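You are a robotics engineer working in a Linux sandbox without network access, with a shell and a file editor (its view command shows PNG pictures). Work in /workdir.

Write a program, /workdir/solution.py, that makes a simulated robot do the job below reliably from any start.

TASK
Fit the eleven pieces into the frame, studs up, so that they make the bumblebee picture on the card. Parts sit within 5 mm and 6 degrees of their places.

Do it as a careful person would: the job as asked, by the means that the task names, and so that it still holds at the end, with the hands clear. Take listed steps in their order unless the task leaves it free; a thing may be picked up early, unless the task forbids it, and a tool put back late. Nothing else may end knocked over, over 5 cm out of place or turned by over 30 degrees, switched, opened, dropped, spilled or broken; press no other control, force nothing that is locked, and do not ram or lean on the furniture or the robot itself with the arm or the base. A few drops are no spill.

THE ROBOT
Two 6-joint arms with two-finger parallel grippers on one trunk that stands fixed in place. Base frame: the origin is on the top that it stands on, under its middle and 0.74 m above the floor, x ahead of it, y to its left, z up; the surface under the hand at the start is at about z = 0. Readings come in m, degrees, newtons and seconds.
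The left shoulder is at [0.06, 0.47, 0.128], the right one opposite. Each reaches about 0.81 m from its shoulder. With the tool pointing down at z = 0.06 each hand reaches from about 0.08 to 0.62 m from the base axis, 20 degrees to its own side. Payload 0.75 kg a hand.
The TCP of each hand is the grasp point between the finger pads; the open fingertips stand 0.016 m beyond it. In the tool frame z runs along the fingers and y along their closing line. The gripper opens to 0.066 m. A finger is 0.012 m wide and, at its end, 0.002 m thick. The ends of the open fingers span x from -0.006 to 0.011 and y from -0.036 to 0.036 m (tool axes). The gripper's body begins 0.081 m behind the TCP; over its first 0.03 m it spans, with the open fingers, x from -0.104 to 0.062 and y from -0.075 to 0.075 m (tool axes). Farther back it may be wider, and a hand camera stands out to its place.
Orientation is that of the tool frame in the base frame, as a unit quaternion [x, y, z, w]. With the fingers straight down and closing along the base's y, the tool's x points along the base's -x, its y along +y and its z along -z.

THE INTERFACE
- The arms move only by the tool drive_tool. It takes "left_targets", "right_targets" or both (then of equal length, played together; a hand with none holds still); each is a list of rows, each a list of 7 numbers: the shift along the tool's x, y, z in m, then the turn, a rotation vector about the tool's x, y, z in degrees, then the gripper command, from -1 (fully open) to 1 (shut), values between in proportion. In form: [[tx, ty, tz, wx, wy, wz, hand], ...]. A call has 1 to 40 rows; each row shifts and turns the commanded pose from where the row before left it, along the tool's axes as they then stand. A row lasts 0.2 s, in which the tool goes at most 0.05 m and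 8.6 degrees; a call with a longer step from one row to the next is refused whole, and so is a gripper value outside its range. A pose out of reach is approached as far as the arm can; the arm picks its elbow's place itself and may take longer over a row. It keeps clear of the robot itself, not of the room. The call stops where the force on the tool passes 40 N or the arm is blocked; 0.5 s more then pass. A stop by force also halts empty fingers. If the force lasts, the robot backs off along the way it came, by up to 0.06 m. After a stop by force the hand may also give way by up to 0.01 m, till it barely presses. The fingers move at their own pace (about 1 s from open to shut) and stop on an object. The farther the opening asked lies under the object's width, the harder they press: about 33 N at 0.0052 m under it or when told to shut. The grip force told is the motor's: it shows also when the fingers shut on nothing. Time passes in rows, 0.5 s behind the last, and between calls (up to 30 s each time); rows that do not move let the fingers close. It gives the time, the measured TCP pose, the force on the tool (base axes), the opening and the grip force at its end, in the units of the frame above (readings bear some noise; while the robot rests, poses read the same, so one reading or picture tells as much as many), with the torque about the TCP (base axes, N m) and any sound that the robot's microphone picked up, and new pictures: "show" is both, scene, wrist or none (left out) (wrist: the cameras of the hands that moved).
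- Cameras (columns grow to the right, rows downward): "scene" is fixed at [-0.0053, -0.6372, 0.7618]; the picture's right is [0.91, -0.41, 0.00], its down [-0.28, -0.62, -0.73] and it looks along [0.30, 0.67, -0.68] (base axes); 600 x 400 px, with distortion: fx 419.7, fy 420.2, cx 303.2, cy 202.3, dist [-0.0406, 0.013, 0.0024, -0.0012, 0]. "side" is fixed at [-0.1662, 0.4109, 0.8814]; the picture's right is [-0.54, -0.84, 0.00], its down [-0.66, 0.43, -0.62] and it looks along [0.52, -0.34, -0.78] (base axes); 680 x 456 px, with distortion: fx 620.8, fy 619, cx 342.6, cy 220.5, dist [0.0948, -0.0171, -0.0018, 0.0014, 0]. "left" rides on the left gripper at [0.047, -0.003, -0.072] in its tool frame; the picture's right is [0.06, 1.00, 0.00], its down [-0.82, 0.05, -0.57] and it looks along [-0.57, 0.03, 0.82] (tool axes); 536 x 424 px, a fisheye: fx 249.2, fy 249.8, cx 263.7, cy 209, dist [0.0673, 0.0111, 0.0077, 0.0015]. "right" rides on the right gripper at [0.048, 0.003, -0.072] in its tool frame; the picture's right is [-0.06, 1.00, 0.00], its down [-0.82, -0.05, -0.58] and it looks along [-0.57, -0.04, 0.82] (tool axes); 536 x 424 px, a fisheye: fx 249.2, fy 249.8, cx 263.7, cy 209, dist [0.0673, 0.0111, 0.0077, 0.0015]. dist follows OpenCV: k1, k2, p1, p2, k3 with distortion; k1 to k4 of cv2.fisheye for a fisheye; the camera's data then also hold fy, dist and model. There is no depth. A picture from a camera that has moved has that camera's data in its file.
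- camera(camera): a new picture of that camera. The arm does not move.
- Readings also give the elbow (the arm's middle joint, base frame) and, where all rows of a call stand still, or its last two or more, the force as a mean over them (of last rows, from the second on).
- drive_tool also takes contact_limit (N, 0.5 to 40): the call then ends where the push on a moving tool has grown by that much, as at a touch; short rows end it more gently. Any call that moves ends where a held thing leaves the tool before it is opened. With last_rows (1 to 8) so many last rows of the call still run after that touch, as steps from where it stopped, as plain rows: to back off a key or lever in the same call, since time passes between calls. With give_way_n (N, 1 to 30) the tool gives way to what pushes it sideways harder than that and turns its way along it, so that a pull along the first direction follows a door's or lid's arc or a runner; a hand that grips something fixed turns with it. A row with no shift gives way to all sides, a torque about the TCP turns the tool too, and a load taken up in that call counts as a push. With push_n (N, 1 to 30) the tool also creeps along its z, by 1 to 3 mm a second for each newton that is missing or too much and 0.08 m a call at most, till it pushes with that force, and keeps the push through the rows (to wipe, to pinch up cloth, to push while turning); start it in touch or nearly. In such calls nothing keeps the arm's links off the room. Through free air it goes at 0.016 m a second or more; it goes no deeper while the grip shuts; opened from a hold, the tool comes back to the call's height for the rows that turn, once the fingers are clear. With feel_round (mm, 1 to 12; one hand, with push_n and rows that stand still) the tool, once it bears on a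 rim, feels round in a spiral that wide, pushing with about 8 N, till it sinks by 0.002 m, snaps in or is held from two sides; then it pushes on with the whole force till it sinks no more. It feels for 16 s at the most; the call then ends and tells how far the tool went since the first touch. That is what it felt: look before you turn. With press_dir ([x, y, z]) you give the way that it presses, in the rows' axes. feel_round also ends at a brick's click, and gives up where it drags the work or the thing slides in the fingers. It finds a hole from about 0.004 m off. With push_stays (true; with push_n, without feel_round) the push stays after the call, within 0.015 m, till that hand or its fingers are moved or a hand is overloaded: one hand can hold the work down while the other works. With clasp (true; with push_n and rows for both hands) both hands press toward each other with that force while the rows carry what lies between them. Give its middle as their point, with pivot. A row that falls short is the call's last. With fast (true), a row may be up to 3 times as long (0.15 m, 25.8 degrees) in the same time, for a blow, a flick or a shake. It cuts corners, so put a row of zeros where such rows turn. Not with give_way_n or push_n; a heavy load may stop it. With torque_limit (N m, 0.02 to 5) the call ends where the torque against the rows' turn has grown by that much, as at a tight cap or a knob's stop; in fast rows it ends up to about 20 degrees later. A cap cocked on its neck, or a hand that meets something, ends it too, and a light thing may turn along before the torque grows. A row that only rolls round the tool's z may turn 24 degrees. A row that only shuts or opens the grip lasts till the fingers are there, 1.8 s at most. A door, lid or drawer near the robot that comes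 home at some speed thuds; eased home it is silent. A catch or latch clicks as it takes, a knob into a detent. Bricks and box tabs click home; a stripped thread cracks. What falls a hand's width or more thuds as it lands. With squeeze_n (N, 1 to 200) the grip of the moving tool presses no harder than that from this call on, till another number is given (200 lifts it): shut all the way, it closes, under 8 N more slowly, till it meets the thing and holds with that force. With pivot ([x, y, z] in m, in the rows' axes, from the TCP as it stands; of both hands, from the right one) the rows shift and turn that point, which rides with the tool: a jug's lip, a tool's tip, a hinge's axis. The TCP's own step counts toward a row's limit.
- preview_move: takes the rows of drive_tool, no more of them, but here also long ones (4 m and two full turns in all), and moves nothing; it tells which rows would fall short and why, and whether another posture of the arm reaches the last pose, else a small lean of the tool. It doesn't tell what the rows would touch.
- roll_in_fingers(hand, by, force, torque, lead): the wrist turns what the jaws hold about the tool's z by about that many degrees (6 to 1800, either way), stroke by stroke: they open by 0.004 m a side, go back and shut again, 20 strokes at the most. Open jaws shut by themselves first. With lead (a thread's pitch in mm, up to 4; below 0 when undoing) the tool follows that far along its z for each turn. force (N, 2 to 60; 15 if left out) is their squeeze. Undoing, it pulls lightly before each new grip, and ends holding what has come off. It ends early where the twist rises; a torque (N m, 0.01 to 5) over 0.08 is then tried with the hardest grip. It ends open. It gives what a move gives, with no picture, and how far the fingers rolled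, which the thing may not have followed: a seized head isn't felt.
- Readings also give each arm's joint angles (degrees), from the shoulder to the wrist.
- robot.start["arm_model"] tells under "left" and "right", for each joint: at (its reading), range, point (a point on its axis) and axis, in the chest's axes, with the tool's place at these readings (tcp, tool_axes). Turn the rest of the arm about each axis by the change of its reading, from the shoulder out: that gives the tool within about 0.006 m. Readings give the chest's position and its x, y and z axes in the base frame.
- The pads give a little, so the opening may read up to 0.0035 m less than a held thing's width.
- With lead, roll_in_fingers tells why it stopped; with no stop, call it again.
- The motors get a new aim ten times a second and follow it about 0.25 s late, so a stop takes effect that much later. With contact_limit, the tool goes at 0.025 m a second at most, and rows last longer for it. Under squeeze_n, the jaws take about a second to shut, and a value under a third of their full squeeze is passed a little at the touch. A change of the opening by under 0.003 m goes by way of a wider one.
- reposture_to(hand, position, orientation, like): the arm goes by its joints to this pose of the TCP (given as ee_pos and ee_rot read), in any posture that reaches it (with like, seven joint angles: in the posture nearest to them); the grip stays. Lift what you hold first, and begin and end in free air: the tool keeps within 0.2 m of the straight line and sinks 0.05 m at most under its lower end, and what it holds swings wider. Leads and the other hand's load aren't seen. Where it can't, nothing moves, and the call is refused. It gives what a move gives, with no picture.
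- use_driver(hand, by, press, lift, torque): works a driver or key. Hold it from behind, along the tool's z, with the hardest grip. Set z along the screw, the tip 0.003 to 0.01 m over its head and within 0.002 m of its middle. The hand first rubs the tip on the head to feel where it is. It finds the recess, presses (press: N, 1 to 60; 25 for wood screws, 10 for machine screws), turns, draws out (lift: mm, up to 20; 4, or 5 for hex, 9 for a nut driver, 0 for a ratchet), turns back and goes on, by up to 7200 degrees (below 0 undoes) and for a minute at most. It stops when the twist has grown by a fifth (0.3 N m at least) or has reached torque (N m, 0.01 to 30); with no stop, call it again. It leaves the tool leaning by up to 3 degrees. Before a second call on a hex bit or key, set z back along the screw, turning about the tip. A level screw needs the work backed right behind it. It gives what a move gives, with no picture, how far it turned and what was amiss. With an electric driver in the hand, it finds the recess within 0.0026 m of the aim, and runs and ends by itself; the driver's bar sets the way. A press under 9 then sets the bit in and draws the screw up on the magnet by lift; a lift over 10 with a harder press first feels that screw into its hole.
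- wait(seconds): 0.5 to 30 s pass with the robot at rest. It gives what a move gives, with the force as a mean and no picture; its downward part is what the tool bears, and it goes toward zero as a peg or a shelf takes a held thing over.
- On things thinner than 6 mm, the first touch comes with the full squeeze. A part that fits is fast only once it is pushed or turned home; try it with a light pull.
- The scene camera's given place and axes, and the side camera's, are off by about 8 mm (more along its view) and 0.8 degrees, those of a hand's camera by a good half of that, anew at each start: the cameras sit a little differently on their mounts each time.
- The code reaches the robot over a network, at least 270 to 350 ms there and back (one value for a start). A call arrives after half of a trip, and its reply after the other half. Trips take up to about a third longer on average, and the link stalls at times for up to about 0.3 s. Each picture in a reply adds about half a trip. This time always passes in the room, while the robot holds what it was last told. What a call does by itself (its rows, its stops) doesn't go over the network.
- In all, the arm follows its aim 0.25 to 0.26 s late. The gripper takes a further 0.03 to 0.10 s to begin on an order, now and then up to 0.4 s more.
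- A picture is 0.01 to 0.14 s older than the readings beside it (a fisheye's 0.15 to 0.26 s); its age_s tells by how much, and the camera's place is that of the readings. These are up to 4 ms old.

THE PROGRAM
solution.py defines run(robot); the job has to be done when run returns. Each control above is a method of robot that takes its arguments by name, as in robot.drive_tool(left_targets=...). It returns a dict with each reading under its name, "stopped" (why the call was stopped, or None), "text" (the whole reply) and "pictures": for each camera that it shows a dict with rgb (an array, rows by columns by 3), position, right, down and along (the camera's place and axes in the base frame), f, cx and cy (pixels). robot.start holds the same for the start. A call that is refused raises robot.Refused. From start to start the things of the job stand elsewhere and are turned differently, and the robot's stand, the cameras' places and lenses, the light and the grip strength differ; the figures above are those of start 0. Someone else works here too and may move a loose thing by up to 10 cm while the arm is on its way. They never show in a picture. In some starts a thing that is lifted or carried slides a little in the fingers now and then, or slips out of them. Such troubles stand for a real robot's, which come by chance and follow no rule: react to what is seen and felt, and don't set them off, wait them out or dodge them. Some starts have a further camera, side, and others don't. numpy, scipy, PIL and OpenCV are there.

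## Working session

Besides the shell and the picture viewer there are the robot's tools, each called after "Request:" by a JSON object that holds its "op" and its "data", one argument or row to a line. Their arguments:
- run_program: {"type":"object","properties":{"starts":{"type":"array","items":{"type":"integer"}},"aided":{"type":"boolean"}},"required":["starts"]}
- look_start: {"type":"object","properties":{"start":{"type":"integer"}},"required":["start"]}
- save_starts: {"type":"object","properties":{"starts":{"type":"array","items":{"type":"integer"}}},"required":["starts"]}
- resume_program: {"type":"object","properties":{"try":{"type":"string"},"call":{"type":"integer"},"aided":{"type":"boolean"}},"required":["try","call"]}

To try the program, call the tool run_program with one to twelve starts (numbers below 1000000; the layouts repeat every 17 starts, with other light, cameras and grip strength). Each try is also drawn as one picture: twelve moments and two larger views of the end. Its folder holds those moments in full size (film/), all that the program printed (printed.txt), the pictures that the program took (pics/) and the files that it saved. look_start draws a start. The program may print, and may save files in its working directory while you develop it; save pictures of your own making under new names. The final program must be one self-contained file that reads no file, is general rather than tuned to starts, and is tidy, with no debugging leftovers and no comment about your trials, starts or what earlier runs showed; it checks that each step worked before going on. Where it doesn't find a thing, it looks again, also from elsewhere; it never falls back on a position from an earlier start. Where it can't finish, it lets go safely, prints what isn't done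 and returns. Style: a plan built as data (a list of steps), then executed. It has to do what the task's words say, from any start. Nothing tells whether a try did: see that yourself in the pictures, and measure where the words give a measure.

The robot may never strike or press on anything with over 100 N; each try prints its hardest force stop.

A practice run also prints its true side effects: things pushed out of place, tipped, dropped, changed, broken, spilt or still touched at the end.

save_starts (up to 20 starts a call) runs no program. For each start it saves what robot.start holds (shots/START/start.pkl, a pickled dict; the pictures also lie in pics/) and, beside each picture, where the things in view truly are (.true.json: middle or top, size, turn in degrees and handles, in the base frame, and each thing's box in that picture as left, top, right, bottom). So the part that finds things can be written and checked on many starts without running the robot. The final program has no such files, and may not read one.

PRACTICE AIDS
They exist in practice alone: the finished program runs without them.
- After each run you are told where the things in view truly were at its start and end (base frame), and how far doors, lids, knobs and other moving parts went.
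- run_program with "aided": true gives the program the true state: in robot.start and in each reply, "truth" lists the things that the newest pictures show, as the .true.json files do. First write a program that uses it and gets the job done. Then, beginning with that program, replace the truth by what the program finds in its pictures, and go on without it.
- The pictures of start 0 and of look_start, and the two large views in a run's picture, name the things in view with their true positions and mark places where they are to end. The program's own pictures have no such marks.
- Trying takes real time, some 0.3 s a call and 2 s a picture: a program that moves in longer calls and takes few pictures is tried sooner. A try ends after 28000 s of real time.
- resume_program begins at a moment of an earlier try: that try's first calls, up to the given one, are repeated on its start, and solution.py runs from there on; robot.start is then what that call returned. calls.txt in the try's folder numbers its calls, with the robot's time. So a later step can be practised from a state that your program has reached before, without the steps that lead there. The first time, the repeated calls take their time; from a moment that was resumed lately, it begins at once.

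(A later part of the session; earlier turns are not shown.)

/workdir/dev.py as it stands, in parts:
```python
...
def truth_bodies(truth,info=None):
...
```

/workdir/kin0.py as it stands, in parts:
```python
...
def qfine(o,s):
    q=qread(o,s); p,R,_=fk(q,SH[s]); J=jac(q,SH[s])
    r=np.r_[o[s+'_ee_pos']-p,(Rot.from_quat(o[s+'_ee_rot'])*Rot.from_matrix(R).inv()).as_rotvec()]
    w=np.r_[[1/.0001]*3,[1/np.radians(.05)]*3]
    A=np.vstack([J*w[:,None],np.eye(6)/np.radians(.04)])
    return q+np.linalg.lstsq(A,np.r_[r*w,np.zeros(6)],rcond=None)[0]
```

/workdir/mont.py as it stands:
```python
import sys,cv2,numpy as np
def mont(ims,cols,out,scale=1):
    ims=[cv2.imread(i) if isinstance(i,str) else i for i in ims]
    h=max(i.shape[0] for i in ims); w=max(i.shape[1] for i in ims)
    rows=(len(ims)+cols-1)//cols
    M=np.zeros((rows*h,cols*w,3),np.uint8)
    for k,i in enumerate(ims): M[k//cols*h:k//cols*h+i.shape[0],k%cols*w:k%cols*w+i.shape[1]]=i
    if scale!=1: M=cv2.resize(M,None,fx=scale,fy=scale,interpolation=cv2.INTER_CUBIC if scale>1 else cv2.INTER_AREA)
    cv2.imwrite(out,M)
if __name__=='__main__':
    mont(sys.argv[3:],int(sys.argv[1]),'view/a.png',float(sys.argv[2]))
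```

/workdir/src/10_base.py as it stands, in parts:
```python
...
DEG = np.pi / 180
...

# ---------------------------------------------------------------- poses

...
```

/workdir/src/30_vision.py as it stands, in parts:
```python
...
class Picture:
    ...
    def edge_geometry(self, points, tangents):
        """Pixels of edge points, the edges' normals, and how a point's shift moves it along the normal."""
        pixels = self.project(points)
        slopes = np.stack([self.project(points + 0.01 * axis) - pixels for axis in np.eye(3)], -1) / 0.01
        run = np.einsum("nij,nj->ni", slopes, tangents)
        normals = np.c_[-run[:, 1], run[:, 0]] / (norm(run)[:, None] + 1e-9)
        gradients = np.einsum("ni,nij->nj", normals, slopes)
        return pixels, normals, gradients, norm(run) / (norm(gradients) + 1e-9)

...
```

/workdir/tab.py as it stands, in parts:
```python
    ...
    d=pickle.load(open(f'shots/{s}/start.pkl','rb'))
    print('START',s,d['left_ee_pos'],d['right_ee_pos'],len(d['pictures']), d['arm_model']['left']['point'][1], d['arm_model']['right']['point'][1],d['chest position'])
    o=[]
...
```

View /workdir/view/a.png

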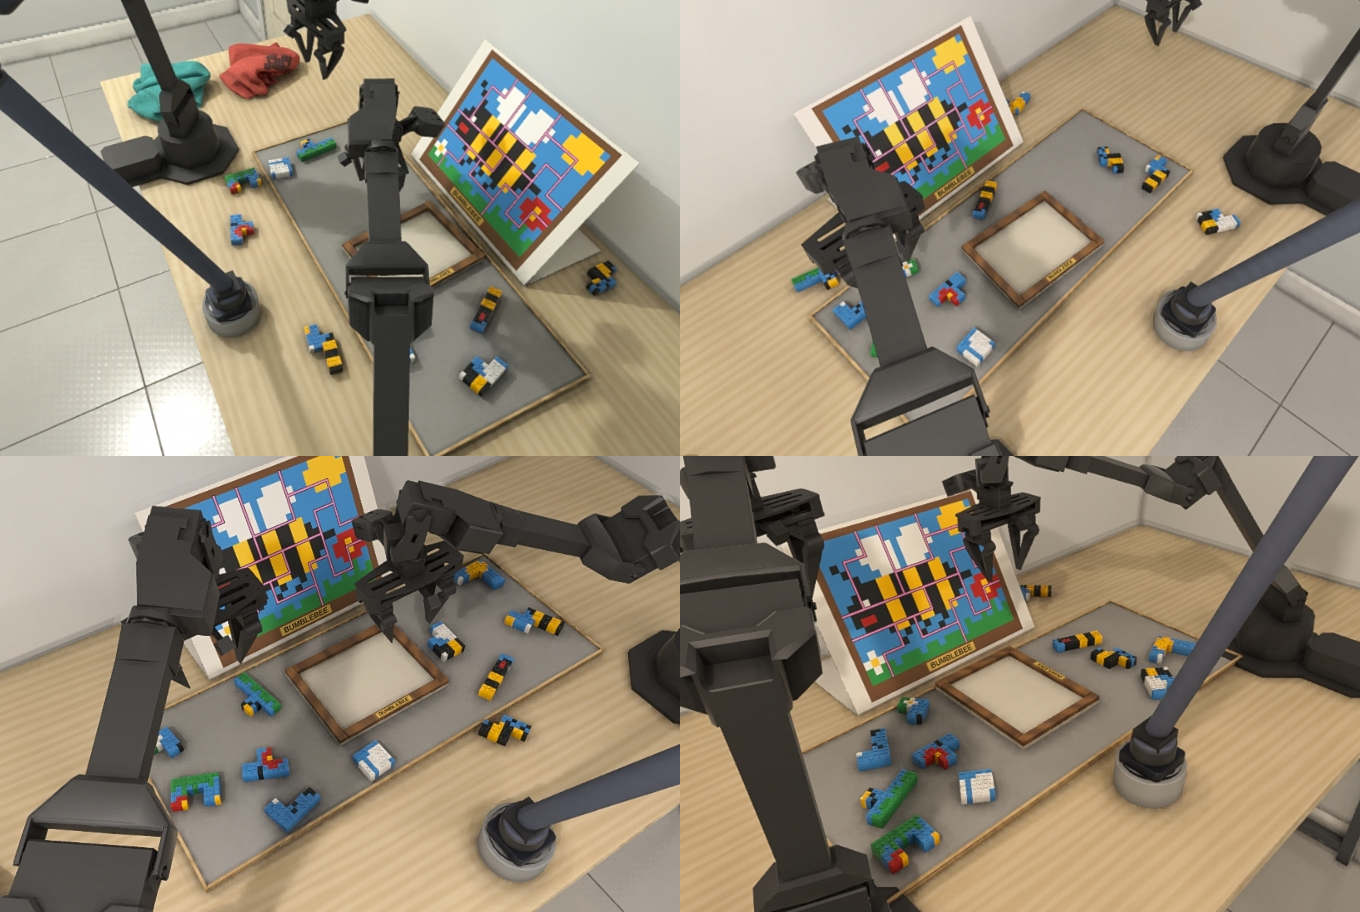

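View /workdir/view/b.png

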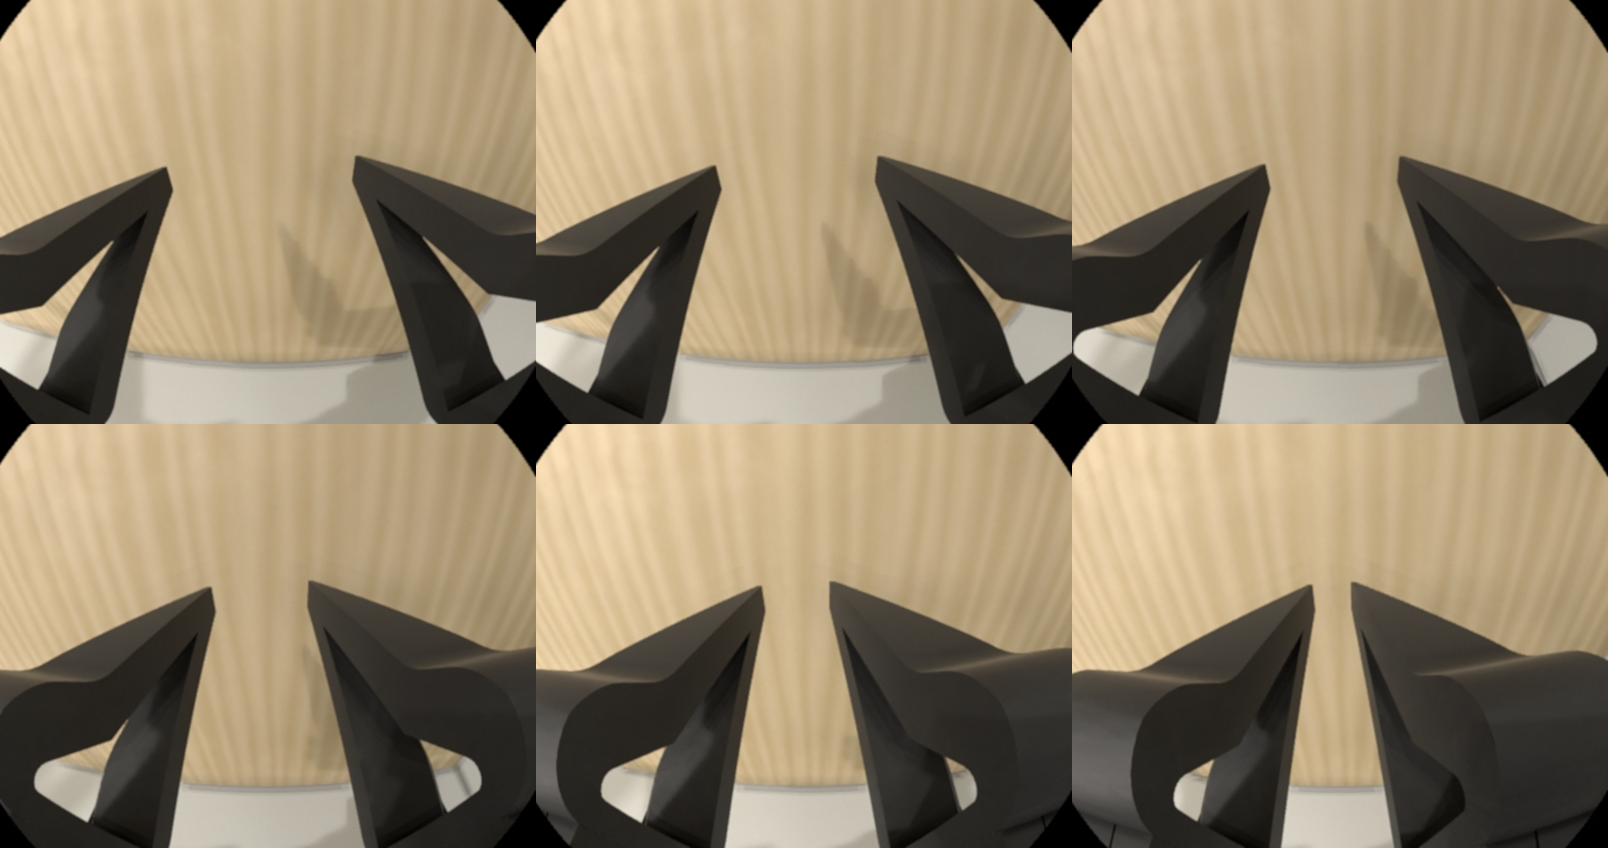

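```bash
cd /workdir; python3 - <<'E'
import pickle,numpy as np
log=pickle.load(open('runs/004_start0/log.pkl','rb'))
e=[e for e in log if 'pic' in e][20]
print({k:v for k,v in e['pic'].items() if k!='rgb'})
print(e['out']['text'])
s=pickle.load(open('shots/3/start.pkl','rb'))
for k in ('left','right'): print({a:b for a,b in s['pictures'][k].items() if a!='rgb'})
E
sed -n 1,60p runs/004_start0/solution.py; python3 -c "import scipy,numpy,cv2; print(scipy.__version__,numpy.__version__,cv2.__version__)"; python3 -c "import threadpoolctl" ; nproc
```

```text
{'position': array([ 0.1933, -0.1812,  0.1275]), 'right': array([ 0.0598,  0.998 , -0.0214]), 'down': array([ 0.8255, -0.0374,  0.5632]), 'along': array([ 0.5612, -0.0513, -0.8261]), 'f': 249.2, 'cx': 263.7, 'cy': 209.0, 'fy': 249.8, 'dist': array([0.0673, 0.0111, 0.0077, 0.0015]), 'model': 'fisheye', 'age_s': 0.19}
time: 80.8
left_ee_pos: [0.299, 0.302, 0.1432]
left_ee_rot: [0.0, 1.0, 0.006, -0.007]
left_contact_force: [1.2, -0.4, -0.6]
left_moment: [-0.06, 0.0, 0.04]
left_grip_width: 0.0662
left_gripper_force: 0.0
left_joint angles: [35.2, -9.3, 0.0, 116.9, -0.1, 73.5, 35.2]
left_elbow: [0.0683, 0.462, 0.4319]
right_ee_pos: [0.24, -0.1859, 0.0564]
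right_ee_rot: [0.001, 1.0, -0.01, -0.007]
right_contact_force: [1.3, 2.7, 0.2]
right_moment: [-0.04, 0.06, 0.0]
right_grip_width: 0.0655
right_gripper_force: 0.1
right_joint angles: [57.6, 6.0, 0.0, 117.2, 0.1, 58.3, 57.6]
right_elbow: [0.1065, -0.3962, 0.4178]
right joints allow a turn about the tool's z of: [110.0, -230.0]
chest position: [-0.0, 0.0, 0.1282]
chest axes: [[1.0, 0.0, 0.0], [0.0, 1.0, 0.0], [0.0, 0.0, 1.0]]
{'position': array([0.2407, 0.2037, 0.3506]), 'right': array([-0.0585,  0.9982,  0.0121]), 'down': array([0.8203, 0.0411, 0.5705]), 'along': array([ 0.569 ,  0.0433, -0.8212]), 'f': 249.2, 'cx': 263.7, 'cy': 209.0, 'fy': 249.8, 'dist': array([0.0673, 0.0111, 0.0077, 0.0015]), 'model': 'fisheye', 'age_s': 0.227}
{'position': array([ 0.299 , -0.0666,  0.2899]), 'right': array([ 0.0551,  0.9984, -0.0138]), 'down': array([ 0.821 , -0.0375,  0.5698]), 'along': array([ 0.5683, -0.0427, -0.8217]), 'f': 249.2, 'cx': 263.7, 'cy': 209.0, 'fy': 249.8, 'dist': array([0.0673, 0.0111, 0.0077, 0.0015]), 'model': 'fisheye', 'age_s': 0.181}
import numpy as np, pickle, os, sys, time
sys.path.insert(0,'/workdir')
from kin0 import *

def down(yaw, pitch=0):
    return Rot.from_euler('z', yaw, degrees=True) * Rot.from_euler('y', 180+pitch, degrees=True)
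log=[]
class Arm:
    def __init__(s, robot, side):
        s.robot, s.side = robot, side
        s.read(robot.start); s.cp, s.cr = s.p.copy(), s.r; s.g=-1
    def read(s, r):
        s.last=r; s.p=np.array(r[s.side+'_ee_pos']); s.r=Rot.from_quat(r[s.side+'_ee_rot'])
    def sync(s,p,r):
        out=s.robot.reposture_to(hand=s.side,position=list(p),orientation=list(map(float,r.as_quat())))
        s.cp,s.cr=np.array(p,float),r; s.read(out); print(out['text'])
        log.append(dict(side=s.side,cp=s.cp,cr=r.as_matrix(),out=out,tag='sync'))
    def go(s, p, r, step=0.03, hold=1, tag='', snap=False, **kw):
        p=np.array(p,float)
        q=ik(p,r.as_matrix(),SH[s.side])
        if q is None or q[2]<np.radians(22): print('unreachable',p); return
        rv=(s.cr.inv()*r).as_rotvec()
        n=int(max(1,np.ceil(np.linalg.norm(p-s.cp)/step),np.ceil(np.degrees(np.linalg.norm(rv))/8)))
        rows=[];cur=s.cr
        for i in range(n):
            rows.append([*map(float,cur.inv().apply((p-s.cp)/n)),*map(float,np.degrees(rv/n)),s.g]); cur=cur*Rot.from_rotvec(rv/n)
        rows+=[[0]*6+[s.g]]*hold
        out=s.robot.drive_tool(**{s.side+'_targets':rows},**kw)
        s.cp,s.cr=p,r; s.read(out)
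        e=dict(side=s.side,cp=s.cp,cr=r.as_matrix(),out=out,tag=tag,g=s.g)
        if snap: e['pic']=s.robot.camera(camera=s.side)['pictures'][s.side]
        log.append(e)
        if out['stopped'] or 'reach' in out['text']: print(out['text'])
        return out

def run(robot):
    R=Arm(robot,'right'); L=Arm(robot,'left')
    t0=time.time()
    R.sync([0.3,-0.25,0.15],down(0)); L.sync([0.3,0.3,0.2],down(0))
    for A,sg in ((R,-1),(L,1)):
        A.go([0.5,sg*0.55,0.08],down(sg*90))
        for g in (-1,-.7,-.4,0,.3,.6,.8,1):
            A.g=g; A.go(A.cp,A.cr,hold=6,tag='finger',snap=True)
        A.g=-1; A.go([0.3,sg*0.3,0.15],down(0))
    R.go([0.3,-0.3,0.09],down(0))
    for p in [(0.357,-0.158),(0.445,-0.32),(0.298,-0.328),(0.341,-0.241),(0.241,-0.184),(0.154,-0.125)]:
        R.go([*p,0.065],down(0),tag='piece',snap=True)
    R.go([0.3,-0.3,0.15],down(0))
    print('real',time.time()-t0)
    for p,y,t in [((.36,.03,.12),0,0),((.34,.04,.06),0,0),((.3,.08,.06),0,0),((.3,.08,.055),-90,0),((.3,.0,.06),-90,0),((.28,.0,.06),-180,0),((.3,.08,.06),-135,0),((.36,.08,.06),-45,0),((.42,.08,.06),0,0),((.42,.08,.06),0,-20),((.42,.0,.06),0,-25),((.42,.0,.06),-90,-25),((.36,.06,.06),0,0)]:
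        L.go(p,down(y,t),tag='frame',snap=True)
    rng=np.random.default_rng(0)
    c=np.array([.33,.07,.065])
    for ax in range(3):
        for d in list(range(0,9))+list(range(7,-9,-1)):
            L.go(c+np.eye(3)[ax]*d*.001,down(0),tag='ramp%d'%ax,hold=0,snap=d%4==0)
    print('real',time.time()-t0)
    for k in range(60):
        q=ik(c,down(0).as_matrix(),SH['left'])+np.radians(rng.uniform(-1,1,6)*[1,1,1.5,2,2,2])
        p,M,_=fk(q,SH['left']); L.go(p,Rot.from_matrix(M),tag='rand',hold=1,snap=k<30)
1.16.1 2.3.5 4.12.0
2Traceback (most recent call last):
  File "<string>", line 1, in <module>
    import threadpoolctl
ModuleNotFoundError: No module named 'threadpoolctl'
```

```bash
cd /workdir; python3 - <<'E'
import re
s=open('src/10_base.py').read()
i=s.index('# ---------------------------------------------------------------- poses')
s=s[:i]+'''# ---------------------------------------------------------------- poses (single ones or stacks)

X, Y, Z = np.eye(3)


def pose(shift=(0, 0, 0), turn=(0, 0, 0)):
    shift, turn = np.broadcast_arrays(np.array(shift, float), np.array(turn, float))
    matrix = np.zeros(shift.shape[:-1] + (4, 4))
    matrix[..., :3, :3] = Rotation.from_rotvec(turn.reshape(-1, 3).copy()).as_matrix().reshape(shift.shape + (3,))
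    matrix[..., :3, 3], matrix[..., 3, 3] = shift, 1
    return matrix


def about(axis, angle):
    return pose(turn=np.multiply.outer(angle, axis))


def flat(x, y, z, yaw):
    return pose((x, y, z), (0, 0, yaw))


def raised(matrix, height):
    return pose((0, 0, height)) @ matrix


def inverse(matrix):
    return np.linalg.inv(matrix)


def apply(matrix, points):
    shift = matrix[..., :3, 3]
    return np.asarray(points) @ np.swapaxes(matrix[..., :3, :3], -1, -2) + (shift[:, None] if shift.ndim > 1 else shift)


def twist(matrix):
    return np.concatenate([matrix[..., :3, 3], Rotation.from_matrix(matrix[..., :3, :3]).as_rotvec()], -1)


def between(start, end):
    """The shift and turn from one pose to another, in the first one's axes."""
    return twist(inverse(start) @ end)


def heading(matrix):
    return np.arctan2(matrix[..., 1, 0], matrix[..., 0, 0])


def slant(matrix):
    return np.arccos(np.clip(np.abs(matrix[..., 2, 2]), 0, 1))


def wrap(angle):
    return (angle + np.pi) % (2 * np.pi) - np.pi


def norm(vectors):
    return np.linalg.norm(vectors, axis=-1)


'''
open('src/10_base.py','w').write(s)
E
cat > src/50_arm.py <<'E'
# ---------------------------------------------------------------- the arms

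# Each joint: its axis, and where it sits in the link before it.
JOINTS = [(Z, (0, 0, 0)), (Y, (0, 0, 0)), (Y, (59.55, 0, 300)), (Z, (0, 0, 300)), (Y, (0, 0, 0)), (Z, (0, 0, 0))]
UPPER_ARM, UPPER_BEND, FOREARM = np.hypot(59.55, 300), np.arctan2(59.55, 300), 300.0
TIP = pose((5, 0, 16))              # the middle of the fingertips, from the TCP; all hand poses mean this point
HAND = pose((0, 0, 199.7)) @ TIP    # the same from the wrist
DOWN = about(Y, np.pi)
WIDEST = 66.0
JOINT_JUMP = np.array([0.12, 0.3, 0.4, 0.2, 0.2, 0.2]) * DEG     # a sticking joint slips in steps of about this size


class Trouble(Exception):
    """A step did not work."""


class Chain:
    """The geometry of one arm."""

    def __init__(self, shoulder):
        self.shoulder = pose(shoulder)

    def frames(self, joints):
        frames = [self.shoulder]
        for (axis, shift), angle in zip(JOINTS, np.moveaxis(joints, -1, 0)):
            frames.append(frames[-1] @ pose(shift, np.multiply.outer(angle, axis)))
        return frames[1:] + [frames[-1] @ HAND]

    def forward(self, joints):
        return self.frames(joints)[-1]

    def slopes(self, joints, place=None):
        """How each joint shifts and turns a pose that rides with the hand, in that pose's axes."""
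        *links, tip = self.frames(joints)
        links = inverse(tip if place is None else place) @ np.array(links)
        axes = np.einsum("nij,nj->ni", links[:, :3, :3], [axis for axis, _ in JOINTS])
        return np.c_[np.cross(links[:, :3, 3], axes), axes].T

    def stretch(self, tips):
        return norm((tips @ inverse(HAND) - self.shoulder)[..., :3, 3])

    def solve(self, tips):
        wrist = inverse(self.shoulder) @ tips @ inverse(HAND)
        x, y, z = np.moveaxis(wrist[..., :3, 3], -1, 0)
        cosine = np.clip((x * x + y * y + z * z - UPPER_ARM ** 2 - FOREARM ** 2) / (2 * UPPER_ARM * FOREARM), -1, 1)
        bend, waist = np.arccos(cosine), np.arctan2(y, x)
        lean = np.arctan2(np.hypot(x, y), z) - np.arctan2(FOREARM * np.sin(bend), UPPER_ARM + FOREARM * cosine)
        rest = about(Y, -lean - bend) @ about(Z, -waist) @ wrist
        return np.stack([waist, lean - UPPER_BEND, bend + UPPER_BEND, np.arctan2(rest[..., 1, 2], rest[..., 0, 2]),
                         np.arccos(np.clip(rest[..., 2, 2], -1, 1)), np.arctan2(rest[..., 2, 1], -rest[..., 2, 0])], -1)

    def to_polar(self, tip):
        """Bearing, radius and height from the shoulder, then the hand's tilt (two angles) and its spin."""
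        x, y, z = (tip - self.shoulder)[:3, 3]
        local = about(Z, -np.arctan2(y, x)) @ tip
        axis = np.cross(-Z, local[:3, 2])
        tilt = axis * np.arccos(np.clip(-local[2, 2], -1, 1)) / (norm(axis) + 1e-12)
        return np.array([np.arctan2(y, x), np.hypot(x, y), z, *tilt[:2], heading(DOWN @ pose(turn=-tilt) @ local)])

    def from_polar(self, polar):
        bearing, radius, height, a, b, spin = np.moveaxis(polar, -1, 0)
        leaning = pose(np.stack([radius, 0 * radius, height], -1), np.stack([a, b, 0 * a], -1))
        return self.shoulder @ about(Z, bearing) @ leaning @ DOWN @ about(Z, spin)


class Friction:
    """Learns how far each joint rests from its command: the middle and the half width of its dead band."""

    DOUBT = np.array([[0.02, 0.35, 0.2, 0.05, 0.1, 0.03], [0.05, 0.2, 0.12, 0.07, 0.07, 0.07]]).T * DEG

    def __init__(self):
        self.learnt = np.zeros((6, 2))
        self.covariance = self.DOUBT[:, :, None] ** 2 * np.eye(2)

    def band(self, joints):
        reach = UPPER_ARM * np.sin(joints[1] + UPPER_BEND) + FOREARM * np.sin(joints[1] + joints[2])
        load = np.clip((reach - 220) / 260, 0, 1.3)
        usual = np.array([[0, load, 0.45, 0, -0.12, 0], [0.19, 0.4 + 0.5 * load, 0.45, 0.2, 0.25, 0.2]]).T
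        return usual * DEG + self.learnt

    def lag(self, joints, directions):
        middle, half = self.band(joints).T
        return middle - directions * half

    def forget(self, change):
        share = min(1, norm(change[:3]) / (60 * DEG))
        self.covariance += share * (self.DOUBT[:, :, None] ** 2 * np.eye(2) - self.covariance)

    def learn(self, joints, directions, lags):
        surprise = lags - self.lag(joints, directions)
        for j in np.flatnonzero(directions):
            effect = np.array([1, -directions[j]])
            shared = self.covariance[j] @ effect
            gain = shared / (effect @ shared + (0.3 * JOINT_JUMP[j]) ** 2)
            self.learnt[j] += gain * np.clip(surprise[j], -0.8 * DEG, 0.8 * DEG)
            self.covariance[j] += np.diag(0.1 * self.DOUBT[j]) ** 2 - np.outer(gain, shared)


class Arm(Chain):
    def __init__(self, robot, side):
        start = robot.start
        point = np.array(start["arm_model"][side]["point"][1]) @ np.array(start["chest axes"])
        super().__init__((point + start["chest position"]) * 1000)
        self.robot, self.side, self.friction = robot, side, Friction()
        self.signs = np.array([-1, 1, 1, -1, 1, -1] if side == "left" else [1] * 6)
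        self.take_reading(start)
        self.given_mount = inverse(self.forward(self.read)) @ Picture(start["pictures"][side]).given
        self.error = np.zeros(6)       # true joint angles less the read ones
        self.command = None
        self.opening = WIDEST

    def take_reading(self, reply):
        rough = np.array(reply[f"{self.side}_joint angles"])[[0, 1, 3, 4, 5, 6]] * self.signs * DEG
        turn = Rotation.from_quat(reply[f"{self.side}_ee_rot"]).as_rotvec()
        miss = between(self.forward(rough), pose(np.array(reply[f"{self.side}_ee_pos"]) * 1000, turn) @ TIP)
        trust = np.repeat([1 / 0.1, 1 / (0.05 * DEG)], 3)
        slopes = np.vstack([self.slopes(rough) * trust[:, None], np.eye(6) / (0.04 * DEG)])
        self.read = rough + np.linalg.lstsq(slopes, np.r_[miss * trust, np.zeros(6)], rcond=None)[0]
        self.width = reply[f"{self.side}_grip_width"] * 1000
        self.reply = reply

    def tip(self):
        return self.forward(self.read + self.error)

    def take_command(self):
        """Gives the motors an aim of known place, since rows count from the aim and not from the reading."""
        self.command = self.read - self.friction.lag(self.read, 0)
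        tcp = self.forward(self.command) @ inverse(TIP)
        like = np.insert(self.command * self.signs / DEG, 2, 0)
        self.take_reading(self.robot.reposture_to(
            hand=self.side, position=(tcp[:3, 3] / 1000).tolist(), like=like.tolist(),
            orientation=Rotation.from_matrix(tcp[:3, :3]).as_quat().tolist()))

    def drive(self, commands):
        """Leads the motors' aim through these joint angles, one row each unless a step is too long for that."""
        path = [self.command]
        for command in commands:
            step = np.abs(between(*self.forward(np.array([path[-1], command])) @ inverse(TIP)))
            count = int(max(norm(step[:3]) / 46, norm(step[3:]) / (8 * DEG))) + 1
            path += list(np.linspace(path[-1], command, count + 1)[1:])
        tcps = self.forward(np.array(path)) @ inverse(TIP)
        rows = between(tcps[:-1], tcps[1:]) * np.repeat([0.001, 1 / DEG], 3)
        rows = np.c_[rows, np.full(len(rows), 1 - 2 * self.opening / WIDEST)]
        for part in np.array_split(rows, (len(rows) + 39) // 40):
            reply = self.robot.drive_tool(**{f"{self.side}_targets": part.tolist()})
            self.take_reading(reply)
            if reply["stopped"]:
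                self.take_command()
                raise Trouble(f"the {self.side} arm was stopped: {reply['stopped']}")
        self.command = path[-1]

    def grip(self, opening):
        self.opening = float(np.clip(opening, 0, WIDEST))
        self.drive([self.command])

    def follow(self, tips):
        """Travels through a row of poses, to within the dead bands."""
        before = self.read
        goals = self.solve(tips) - self.error
        self.drive([goal - self.friction.lag(goal, 0) for goal in goals])
        self.friction.forget(self.read - before)

    def shift_joints(self, change, pace=8.0):
        """Takes up the slack of the joints that are to move, then moves them together, slowing toward the end."""
        before, directions = self.read, np.sign(change)
        length = norm(between(self.forward(before), self.forward(before + change))[:3])
        shares = 1 - np.linspace(1, 0, int(2 * length / pace) + 3) ** 1.6
        goals = before + np.r_[shares, 1][:, None] * change
        self.drive([goal - self.friction.lag(goal, directions) for goal in goals])
        self.friction.forget(change)
        return directions

    def reach(self, goal, tolerances, rider=np.eye(4), tries=4):
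        """Brings the fingertips, or a pose that rides with them, to the goal. Tolerances: sideways, height,
        tilt and yaw. Only those joints move that are worth the scatter they bring."""
        trust = 1 / np.repeat(tolerances, [2, 1, 2, 1])
        for attempt in range(tries + 1):
            joints = self.read + self.error
            wanted = wrap(self.solve(goal @ inverse(rider)) - joints)
            level = pose(goal[:3, 3])
            slopes = self.slopes(joints + wanted, level) * trust[:, None]
            miss = slopes @ wanted
            if np.abs(miss).max() < 1 or attempt == tries:
                break
            scatter = (norm(slopes.T) * 0.3 * JOINT_JUMP) ** 2
            options = []
            for chosen in map(np.flatnonzero, itertools.product((0, 1), repeat=6)):
                change = np.zeros(6)
                change[chosen] = np.linalg.lstsq(slopes[:, chosen], miss, rcond=None)[0]
                change[chosen] = np.copysign(np.maximum(np.abs(change), 0.8 * JOINT_JUMP), change)[chosen]
                options.append((norm(miss - slopes @ change) ** 2 + scatter[chosen].sum(), change))
            change = min(options, key=lambda option: option[0])[1]
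            if not change.any():
                break
            directions = self.shift_joints(change)
            self.friction.learn(self.read, directions, self.read - self.command)
        return np.abs(miss).max()


E
cat > solution.py <<'E'
import sys; sys.path.insert(0,'/workdir')
from dev import *
log=[]
def run(robot):
    try: main(robot)
    finally: pickle.dump(log,open('log.pkl','wb'))
def go(a,goal):
    p,q=a.to_polar(a.tip()),a.to_polar(goal)
    n=int(max(np.abs(q-p)*[max(p[1],q[1])/35,1/35,1/35,1/(6*DEG),1/(6*DEG),1/(7*DEG)]))+2
    a.follow(a.from_polar(np.linspace(p,q,n+1)[[*range(1,n+1),n]]))
def snap(robot,a,tag):
    r=robot.camera(camera=a.side)
    log.append(dict(tag=tag,side=a.side,read=a.read,width=a.width,pic=r['pictures'][a.side],truth=r.get('truth'),given_mount=a.given_mount,command=a.command))
def main(robot):
    arms={s:Arm(robot,s) for s in ('left','right')}
    log.append(dict(tag='start',start=robot.start))
    for a in arms.values():
        r0=a.read; a.take_command(); print('sync',(a.read-r0)/DEG,(a.read-a.command)/DEG,a.reply['time'])
    for s,sg in (('left',1),('right',-1)):
        go(arms[s],pose((260,sg*450,220))@DOWN)
    for s,sg in (('right',-1),('left',1)):
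        a=arms[s]
        for x,y,z,t in ((170,300,270,-12),(290,280,270,2),(400,330,240,25),(300,90,220,12)):
            go(a,pose((x,sg*y,z),(0,-t*DEG,0))@DOWN); snap(robot,a,'survey')
        T=truth_bodies(sum((e['truth'] for e in log if e.get('truth')),[]))
        rng=np.random.default_rng(1)
        go(a,pose((300,sg*200,150))@DOWN)
        for k,b in T.items():
            p=b.place[:3,3]
            if k!='F' and (p[1]*sg<0 or p[0]>480 or p[0]<130 or a.stretch(pose(p+[0,0,100])@DOWN)>560): continue
            if k!='F' and rng.random()<.4: continue
            for rep in range(4 if k=='F' else 1):
                pol=a.to_polar(pose(p+[0,0,100]+(k=='F')*np.array([-30,sg*40,0]))@DOWN); pol[5]=rng.uniform(-2.6,2.6); pol[4]=-rng.uniform(0,.3)*(k=='F')-.1*(k=='F')
                go(a,a.from_polar(pol)); snap(robot,a,'over '+k)
            goal=raised(a.from_polar(pol),-45)
            for dz in (0,-5,3):
                t0=a.reply['time']
                m=a.reach(raised(goal,dz),(.3,1.,1*DEG,.3*DEG)); print(s,k,'miss %.2f'%m,'t %.1f'%(a.reply['time']-t0),(a.tip()-raised(goal,dz))[:3,3],a.friction.learnt[:3].ravel()/DEG)
            snap(robot,a,'near '+k)
            go(a,a.from_polar(pol))
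        go(a,pose((260,sg*450,220))@DOWN)
    t0=time.process_time(); A=np.random.rand(3000,72)
    for i in range(100): np.linalg.solve(A.T@(A*2),A[0])
    print('cpu',time.process_time()-t0)
E
cat > t5.py <<'E'
from dev import *
import kin0
class R: start=pickle.load(open('shots/3/start.pkl','rb'))
for s in ('left','right'):
    a=Arm(R,s); print(a.read/DEG,kin0.qfine(R.start,s)/DEG, a.solve(a.tip())/DEG, twist(a.given_mount))
    q=a.read+np.random.randn(6)*.2; T=a.forward(q); print(np.abs(a.from_polar(a.to_polar(T))-T).max(), a.to_polar(T),q)
    d=np.random.randn(6)*1e-4; print((between(T,a.forward(q+d))-a.slopes(q)@d)*1e4)
E
python3 t5.py
```

```text
[-49.21  -0.96  81.48   0.04 100.31 -49.1 ] [-49.22  -0.94  81.48   0.03 100.3  -49.1 ] [-49.21  -0.96  81.48   0.04 100.31 -49.1 ] [ 42.09  -2.35 -87.65  -0.49  -0.46   1.46]
8.05244759760626e-13 [ -1.05 342.27 -42.05  -0.2    0.36  -1.36] [-0.94  0.29  1.67 -0.15  1.56 -1.22]
[ 0.02  0.02 -0.03 -0.    0.   -0.  ]
[ 54.48  29.82  48.68  -0.01 102.46  54.22] [ 54.44  29.83  48.68  -0.03 102.45  54.2 ] [ 54.48  29.82  48.68  -0.01 102.46  54.22] [ 42.63   2.81 -86.78  -0.47  -0.5    1.57]
9.776346399092972e-13 [  1.17 453.96  46.78   0.19   0.17   0.8 ] [1.08 0.5  1.01 0.18 1.82 0.74]
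[ 0.    0.   -0.03  0.   -0.    0.  ]
```

Request:
{"op": "run_program", "data": {
  "starts": [16,2],
  "aided": true
}}

```text
start 16: the program ran to its end; ended at 272 s after 142 calls; force stops 0; side effects: none; picture: runs/007_start16/film.png
truly, at the start (base frame, m): mosaic frame middle [0.37, -0.034, 0.018], turned 6.0 degrees; hooked mosaic piece middle [0.462, 0.276, 0.018], turned 93.0 degrees; chunky mosaic piece middle [0.344, -0.308, 0.018], turned -72.0 degrees; square mosaic piece middle [0.223, 0.309, 0.018], turned -102.0 degrees; large corner mosaic piece middle [0.267, -0.204, 0.018], turned 85.0 degrees; long stepped mosaic piece middle [0.119, -0.145, 0.009], turned 79.0 degrees; pronged mosaic piece middle [0.083, 0.183, 0.009], turned -18.0 degrees; straight mosaic piece middle [0.422, -0.21, 0.018], turned 33.0 degrees; short stepped mosaic piece middle [0.666, -0.244, 0.009], turned 0.0 degrees; small corner mosaic piece middle [0.419, 0.194, 0.018], turned -3.0 degrees; branched mosaic piece middle [0.323, 0.342, 0.018], turned 5.0 degrees; notched mosaic piece middle [0.133, 0.318, 0.009], turned 178.0 degrees; grey project board middle [0.345, 0.005, 0.007], turned -90.0 degrees; picture card middle [0.622, 0.019, 0.133], turned -90.0 degrees
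truly, at the end (base frame, m): mosaic frame middle [0.37, -0.034, 0.018], turned 6.0 degrees; hooked mosaic piece middle [0.462, 0.276, 0.018], turned 93.0 degrees; chunky mosaic piece middle [0.344, -0.308, 0.018], turned -72.0 degrees; square mosaic piece middle [0.223, 0.309, 0.018], turned -102.0 degrees; large corner mosaic piece middle [0.267, -0.204, 0.018], turned 85.0 degrees; long stepped mosaic piece middle [0.119, -0.145, 0.009], turned 79.0 degrees; pronged mosaic piece middle [0.083, 0.183, 0.009], turned -18.0 degrees; straight mosaic piece middle [0.422, -0.21, 0.018], turned 33.0 degrees; short stepped mosaic piece middle [0.666, -0.244, 0.009], turned 0.0 degrees; small corner mosaic piece middle [0.419, 0.194, 0.018], turned -3.0 degrees; branched mosaic piece middle [0.323, 0.342, 0.018], turned 5.0 degrees; notched mosaic piece middle [0.133, 0.318, 0.009], turned 178.0 degrees; red t-shirt middle [0.315, 0.699, 0.024], its own corners (two of the hem, then the upper outer ends) [[0.345, 0.706, 0.001], [0.323, 0.718, 0.001], [0.266, 0.675, 0.001], [0.331, 0.779, 0.007]], the middle of its top edge [0.316, 0.638, 0.01], 23% lying open; teal t-shirt middle [0.072, 0.708, 0.028], its own corners (two of the hem, then the upper outer ends) [[0.037, 0.746, 0.002], [0.097, 0.733, 0.002], [0.114, 0.773, 0.011], [0.006, 0.686, 0.001]], the middle of its top edge [0.098, 0.652, 0.015], 20% lying open
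sync [-0.   -0.03  0.02  0.03 -0.05  0.  ] [-0.    0.35  0.47  0.03 -0.17  0.  ] 0.9
sync [-0.   -0.03  0.08 -0.06 -0.09 -0.01] [-0.    1.1   0.53 -0.06 -0.21 -0.01] 2.0
right F miss 2.63 t 9.4 [-0.79  0.58 -1.79] [ 0.    0.    0.16 -0.12  0.07 -0.03]
right F miss 2.46 t 6.6 [-0.74  0.46  1.44] [ 0.    0.    0.12 -0.1   0.07 -0.03]
right F miss 1.86 t 6.8 [ 0.08 -0.55  0.55] [ 0.    0.    0.11 -0.11  0.07 -0.03]
right C miss 1.05 t 9.1 [ 0.31  0.19 -0.52] [-0.01 -0.07  0.15 -0.12  0.1  -0.04]
right C miss 1.69 t 6.8 [0.16 0.5  0.32] [-0.01 -0.04  0.14 -0.12  0.1  -0.04]
right C miss 1.89 t 6.7 [ 0.01 -0.56 -0.77] [ 0.    0.01  0.21 -0.06  0.1  -0.04]
right L miss 0.59 t 7.6 [-0.17  0.01 -0.21] [ 0.    0.01  0.47 -0.08  0.04 -0.02]
right L miss 0.74 t 5.1 [-0.22 -0.01  0.26] [ 0.02  0.14  0.37 -0.02  0.04 -0.02]
right L miss 0.52 t 6.8 [-0.1   0.13  0.22] [ 0.02  0.15  0.37 -0.02  0.04 -0.02]
left F miss 4.27 t 9.0 [-0.94  1.28 -1.09] [ 0.    0.    0.37 -0.   -0.13  0.05]
left F miss 1.47 t 6.8 [ 0.12 -0.43  1.08] [ 0.    0.    0.36  0.   -0.13  0.05]
left F miss 0.66 t 1.8 [-0.02  0.15  0.66] [ 0.    0.    0.34 -0.01 -0.13  0.05]
left H miss 0.76 t 9.1 [ 0.23 -0.13  0.13] [ 0.    0.    0.3   0.   -0.07  0.02]
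left H miss 0.97 t 5.1 [ 0.29 -0.15  0.86] [ 0.    0.    0.27  0.01 -0.07  0.02]
left H miss 2.07 t 6.8 [ 0.62 -0.34 -1.09] [ 0.    0.    0.25 -0.06 -0.07  0.02]
left S miss 3.50 t 9.3 [ 1.05 -0.16  0.28] [-0.02 -0.05  0.28 -0.07 -0.15  0.06]
left S miss 1.06 t 6.8 [ 0.27  0.32 -0.14] [ 0.02  0.03  0.29 -0.07 -0.15  0.06]
left S miss 1.81 t 6.9 [-0.54 -0.43 -0.73] [ 0.01  0.    0.45  0.07 -0.15  0.06]
left B miss 0.56 t 9.3 [0.17 0.1  0.06] [ 0.01 -0.01  0.42  0.08 -0.12  0.04]
left B miss 1.09 t 6.8 [ 0.21  0.33 -0.33] [ 0.04  0.05  0.47  0.06 -0.12  0.04]
left B miss 0.79 t 6.9 [ 0.22  0.19 -0.75] [ 0.04  0.02  0.47  0.01 -0.12  0.04]
cpu 0.06027680000000002

start 2: the program ran to its end; ended at 244 s after 127 calls; force stops 0; side effects: none; picture: runs/007_start2/film.png
truly, at the start (base frame, m): mosaic frame middle [0.33, 0.017, 0.018], turned 85.0 degrees; hooked mosaic piece middle [0.507, 0.389, 0.009], turned -168.0 degrees; chunky mosaic piece middle [-0.001, -0.223, 0.009], turned -89.0 degrees; square mosaic piece middle [0.075, 0.078, 0.009], turned -128.0 degrees; large corner mosaic piece middle [0.325, -0.289, 0.018], turned 87.0 degrees; long stepped mosaic piece middle [0.213, -0.197, 0.018], turned 107.0 degrees; pronged mosaic piece middle [0.246, 0.198, 0.018], turned 98.0 degrees; straight mosaic piece middle [0.426, -0.264, 0.018], turned 87.0 degrees; short stepped mosaic piece middle [0.336, -0.193, 0.018], turned -38.0 degrees; small corner mosaic piece middle [0.376, 0.181, 0.018], turned 175.0 degrees; branched mosaic piece middle [0.487, 0.281, 0.009], turned 96.0 degrees; notched mosaic piece middle [0.092, 0.289, 0.009], turned -55.0 degrees; grey project board middle [0.295, 0.005, 0.007], turned -90.0 degrees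; picture card middle [0.58, 0.005, 0.133], turned -90.0 degrees
truly, at the end (base frame, m): mosaic frame middle [0.33, 0.017, 0.018], turned 85.0 degrees; hooked mosaic piece middle [0.507, 0.389, 0.009], turned -168.0 degrees; chunky mosaic piece middle [-0.001, -0.223, 0.009], turned -89.0 degrees; square mosaic piece middle [0.075, 0.078, 0.009], turned -128.0 degrees; large corner mosaic piece middle [0.325, -0.289, 0.018], turned 87.0 degrees; long stepped mosaic piece middle [0.213, -0.197, 0.018], turned 107.0 degrees; pronged mosaic piece middle [0.246, 0.198, 0.018], turned 98.0 degrees; straight mosaic piece middle [0.426, -0.264, 0.018], turned 87.0 degrees; short stepped mosaic piece middle [0.336, -0.193, 0.018], turned -38.0 degrees; small corner mosaic piece middle [0.376, 0.181, 0.018], turned 175.0 degrees; branched mosaic piece middle [0.487, 0.281, 0.009], turned 96.0 degrees; notched mosaic piece middle [0.092, 0.289, 0.009], turned -55.0 degrees; red t-shirt middle [0.265, 0.699, 0.024], its own corners (two of the hem, then the upper outer ends) [[0.295, 0.706, 0.001], [0.273, 0.718, 0.001], [0.216, 0.676, 0.001], [0.281, 0.779, 0.007]], the middle of its top edge [0.266, 0.638, 0.01], 23% lying open; teal t-shirt middle [0.022, 0.708, 0.028], its own corners (two of the hem, then the upper outer ends) [[-0.013, 0.746, 0.002], [0.047, 0.733, 0.002], [0.063, 0.773, 0.011], [-0.044, 0.686, 0.001]], the middle of its top edge [0.048, 0.652, 0.015], 20% lying open
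sync [-0.01  0.02 -0.02 -0.12  0.   -0.  ] [-0.01  0.71  0.43 -0.12 -0.12 -0.  ] 0.9
sync [-0.01  0.01 -0.35 -0.02  0.45  0.04] [-0.01  1.15  0.1  -0.02  0.33  0.04] 1.9
right F miss 1.12 t 7.6 [-0.34 -0.05  1.05] [ 0.    0.    0.18 -0.12  0.11 -0.04]
right F miss 0.96 t 5.0 [ 0.   -0.14  0.96] [ 0.    0.    0.15 -0.1   0.11 -0.04]
right F miss 0.55 t 3.5 [ 0.02 -0.02  0.56] [ 0.    0.    0.12 -0.11  0.11 -0.04]
right L miss 0.97 t 8.9 [0.29 0.05 0.36] [-0.   -0.01  0.25 -0.1   0.12 -0.04]
right L miss 0.73 t 1.8 [0.03 0.07 0.17] [-0.   -0.01  0.24 -0.1   0.12 -0.04]
right L miss 1.19 t 5.0 [0.35 0.06 0.17] [-0.   -0.01  0.22 -0.11  0.12 -0.04]
right G miss 0.75 t 7.2 [-0.23  0.1   0.65] [ 0.04 -0.01  0.32 -0.14 -0.05  0.02]
right G miss 0.96 t 3.4 [-0.28  0.02 -0.64] [ 0.04 -0.01  0.27 -0.12 -0.05  0.02]
right G miss 0.96 t 3.6 [-0.11 -0.29 -0.28] [ 0.04 -0.01  0.29 -0.11 -0.05  0.02]
right O miss 1.99 t 9.1 [-0.6   0.22 -0.79] [ 0.04 -0.01  0.23 -0.09  0.1  -0.03]
right O miss 2.51 t 6.6 [0.76 0.12 0.21] [ 0.04 -0.01  0.24 -0.09  0.1  -0.03]
right O miss 1.16 t 6.6 [0.24 0.35 0.04] [ 0.04 -0.01  0.25 -0.08  0.1  -0.03]
left F miss 1.03 t 9.1 [ 0.18  0.32 -0.1 ] [ 0.    0.    0.08  0.01  0.34 -0.12]
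left F miss 3.96 t 6.6 [-1.18 -0.61 -1.19] [ 0.    0.    0.04  0.05  0.34 -0.12]
left F miss 1.26 t 6.7 [-0.36 -0.34 -0.4 ] [ 0.    0.   -0.04 -0.02  0.34 -0.12]
left P miss 1.83 t 8.8 [ 0.55 -0.48  0.01] [ 0.01 -0.07  0.05 -0.05  0.27 -0.1 ]
left P miss 0.72 t 1.8 [0.1  0.07 0.38] [ 0.01 -0.07  0.08 -0.06  0.27 -0.1 ]
left P miss 1.40 t 6.7 [ 0.12 -0.42 -0.55] [ 0.01 -0.07  0.16  0.04  0.27 -0.1 ]
left M miss 0.89 t 6.0 [0.05 0.27 0.38] [ 0.01 -0.07  0.05  0.07  0.35 -0.13]
left M miss 1.94 t 6.6 [0.06 0.5  1.95] [ 0.01 -0.07 -0.05  0.02  0.35 -0.13]
left M miss 0.62 t 1.8 [-0.18  0.08 -0.13] [ 0.01 -0.07 -0.05  0.02  0.35 -0.13]
cpu 0.08898342500000034
```

```bash
cd /workdir; python3 - <<'E'
s=open('solution.py').read()
s=s.replace("def go(a,goal):","""_shift=Arm.shift_joints
def shift(a,change,**k):
    b,c0=a.read,a.command; band=a.friction.band(b); d=_shift(a,change,**k)
    log.append(dict(tag='shift',side=a.side,before=b,c0=c0,change=change,after=a.read,c1=a.command,band=band)); return d
Arm.shift_joints=shift
def go(a,goal):""")
s=s.replace("""print(s,k,'miss %.2f'%m,'t %.1f'%(a.reply['time']-t0),(a.tip()-raised(goal,dz))[:3,3],a.friction.learnt[:3].ravel()/DEG)""","pass")
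s=s.replace("; print('sync',(a.read-r0)/DEG,(a.read-a.command)/DEG,a.reply['time'])","")
s=s[:s.index("    t0=time.process_time()")]
open('solution.py','w').write(s)
import pickle,cv2
from mont import mont
log=pickle.load(open('runs/007_start16/log.pkl','rb'))
mont([e['pic']['rgb'][...,::-1].copy() for e in log if e['tag']=='survey'],4,'view/a.png',.9)
E
```

```text
(no output)
```

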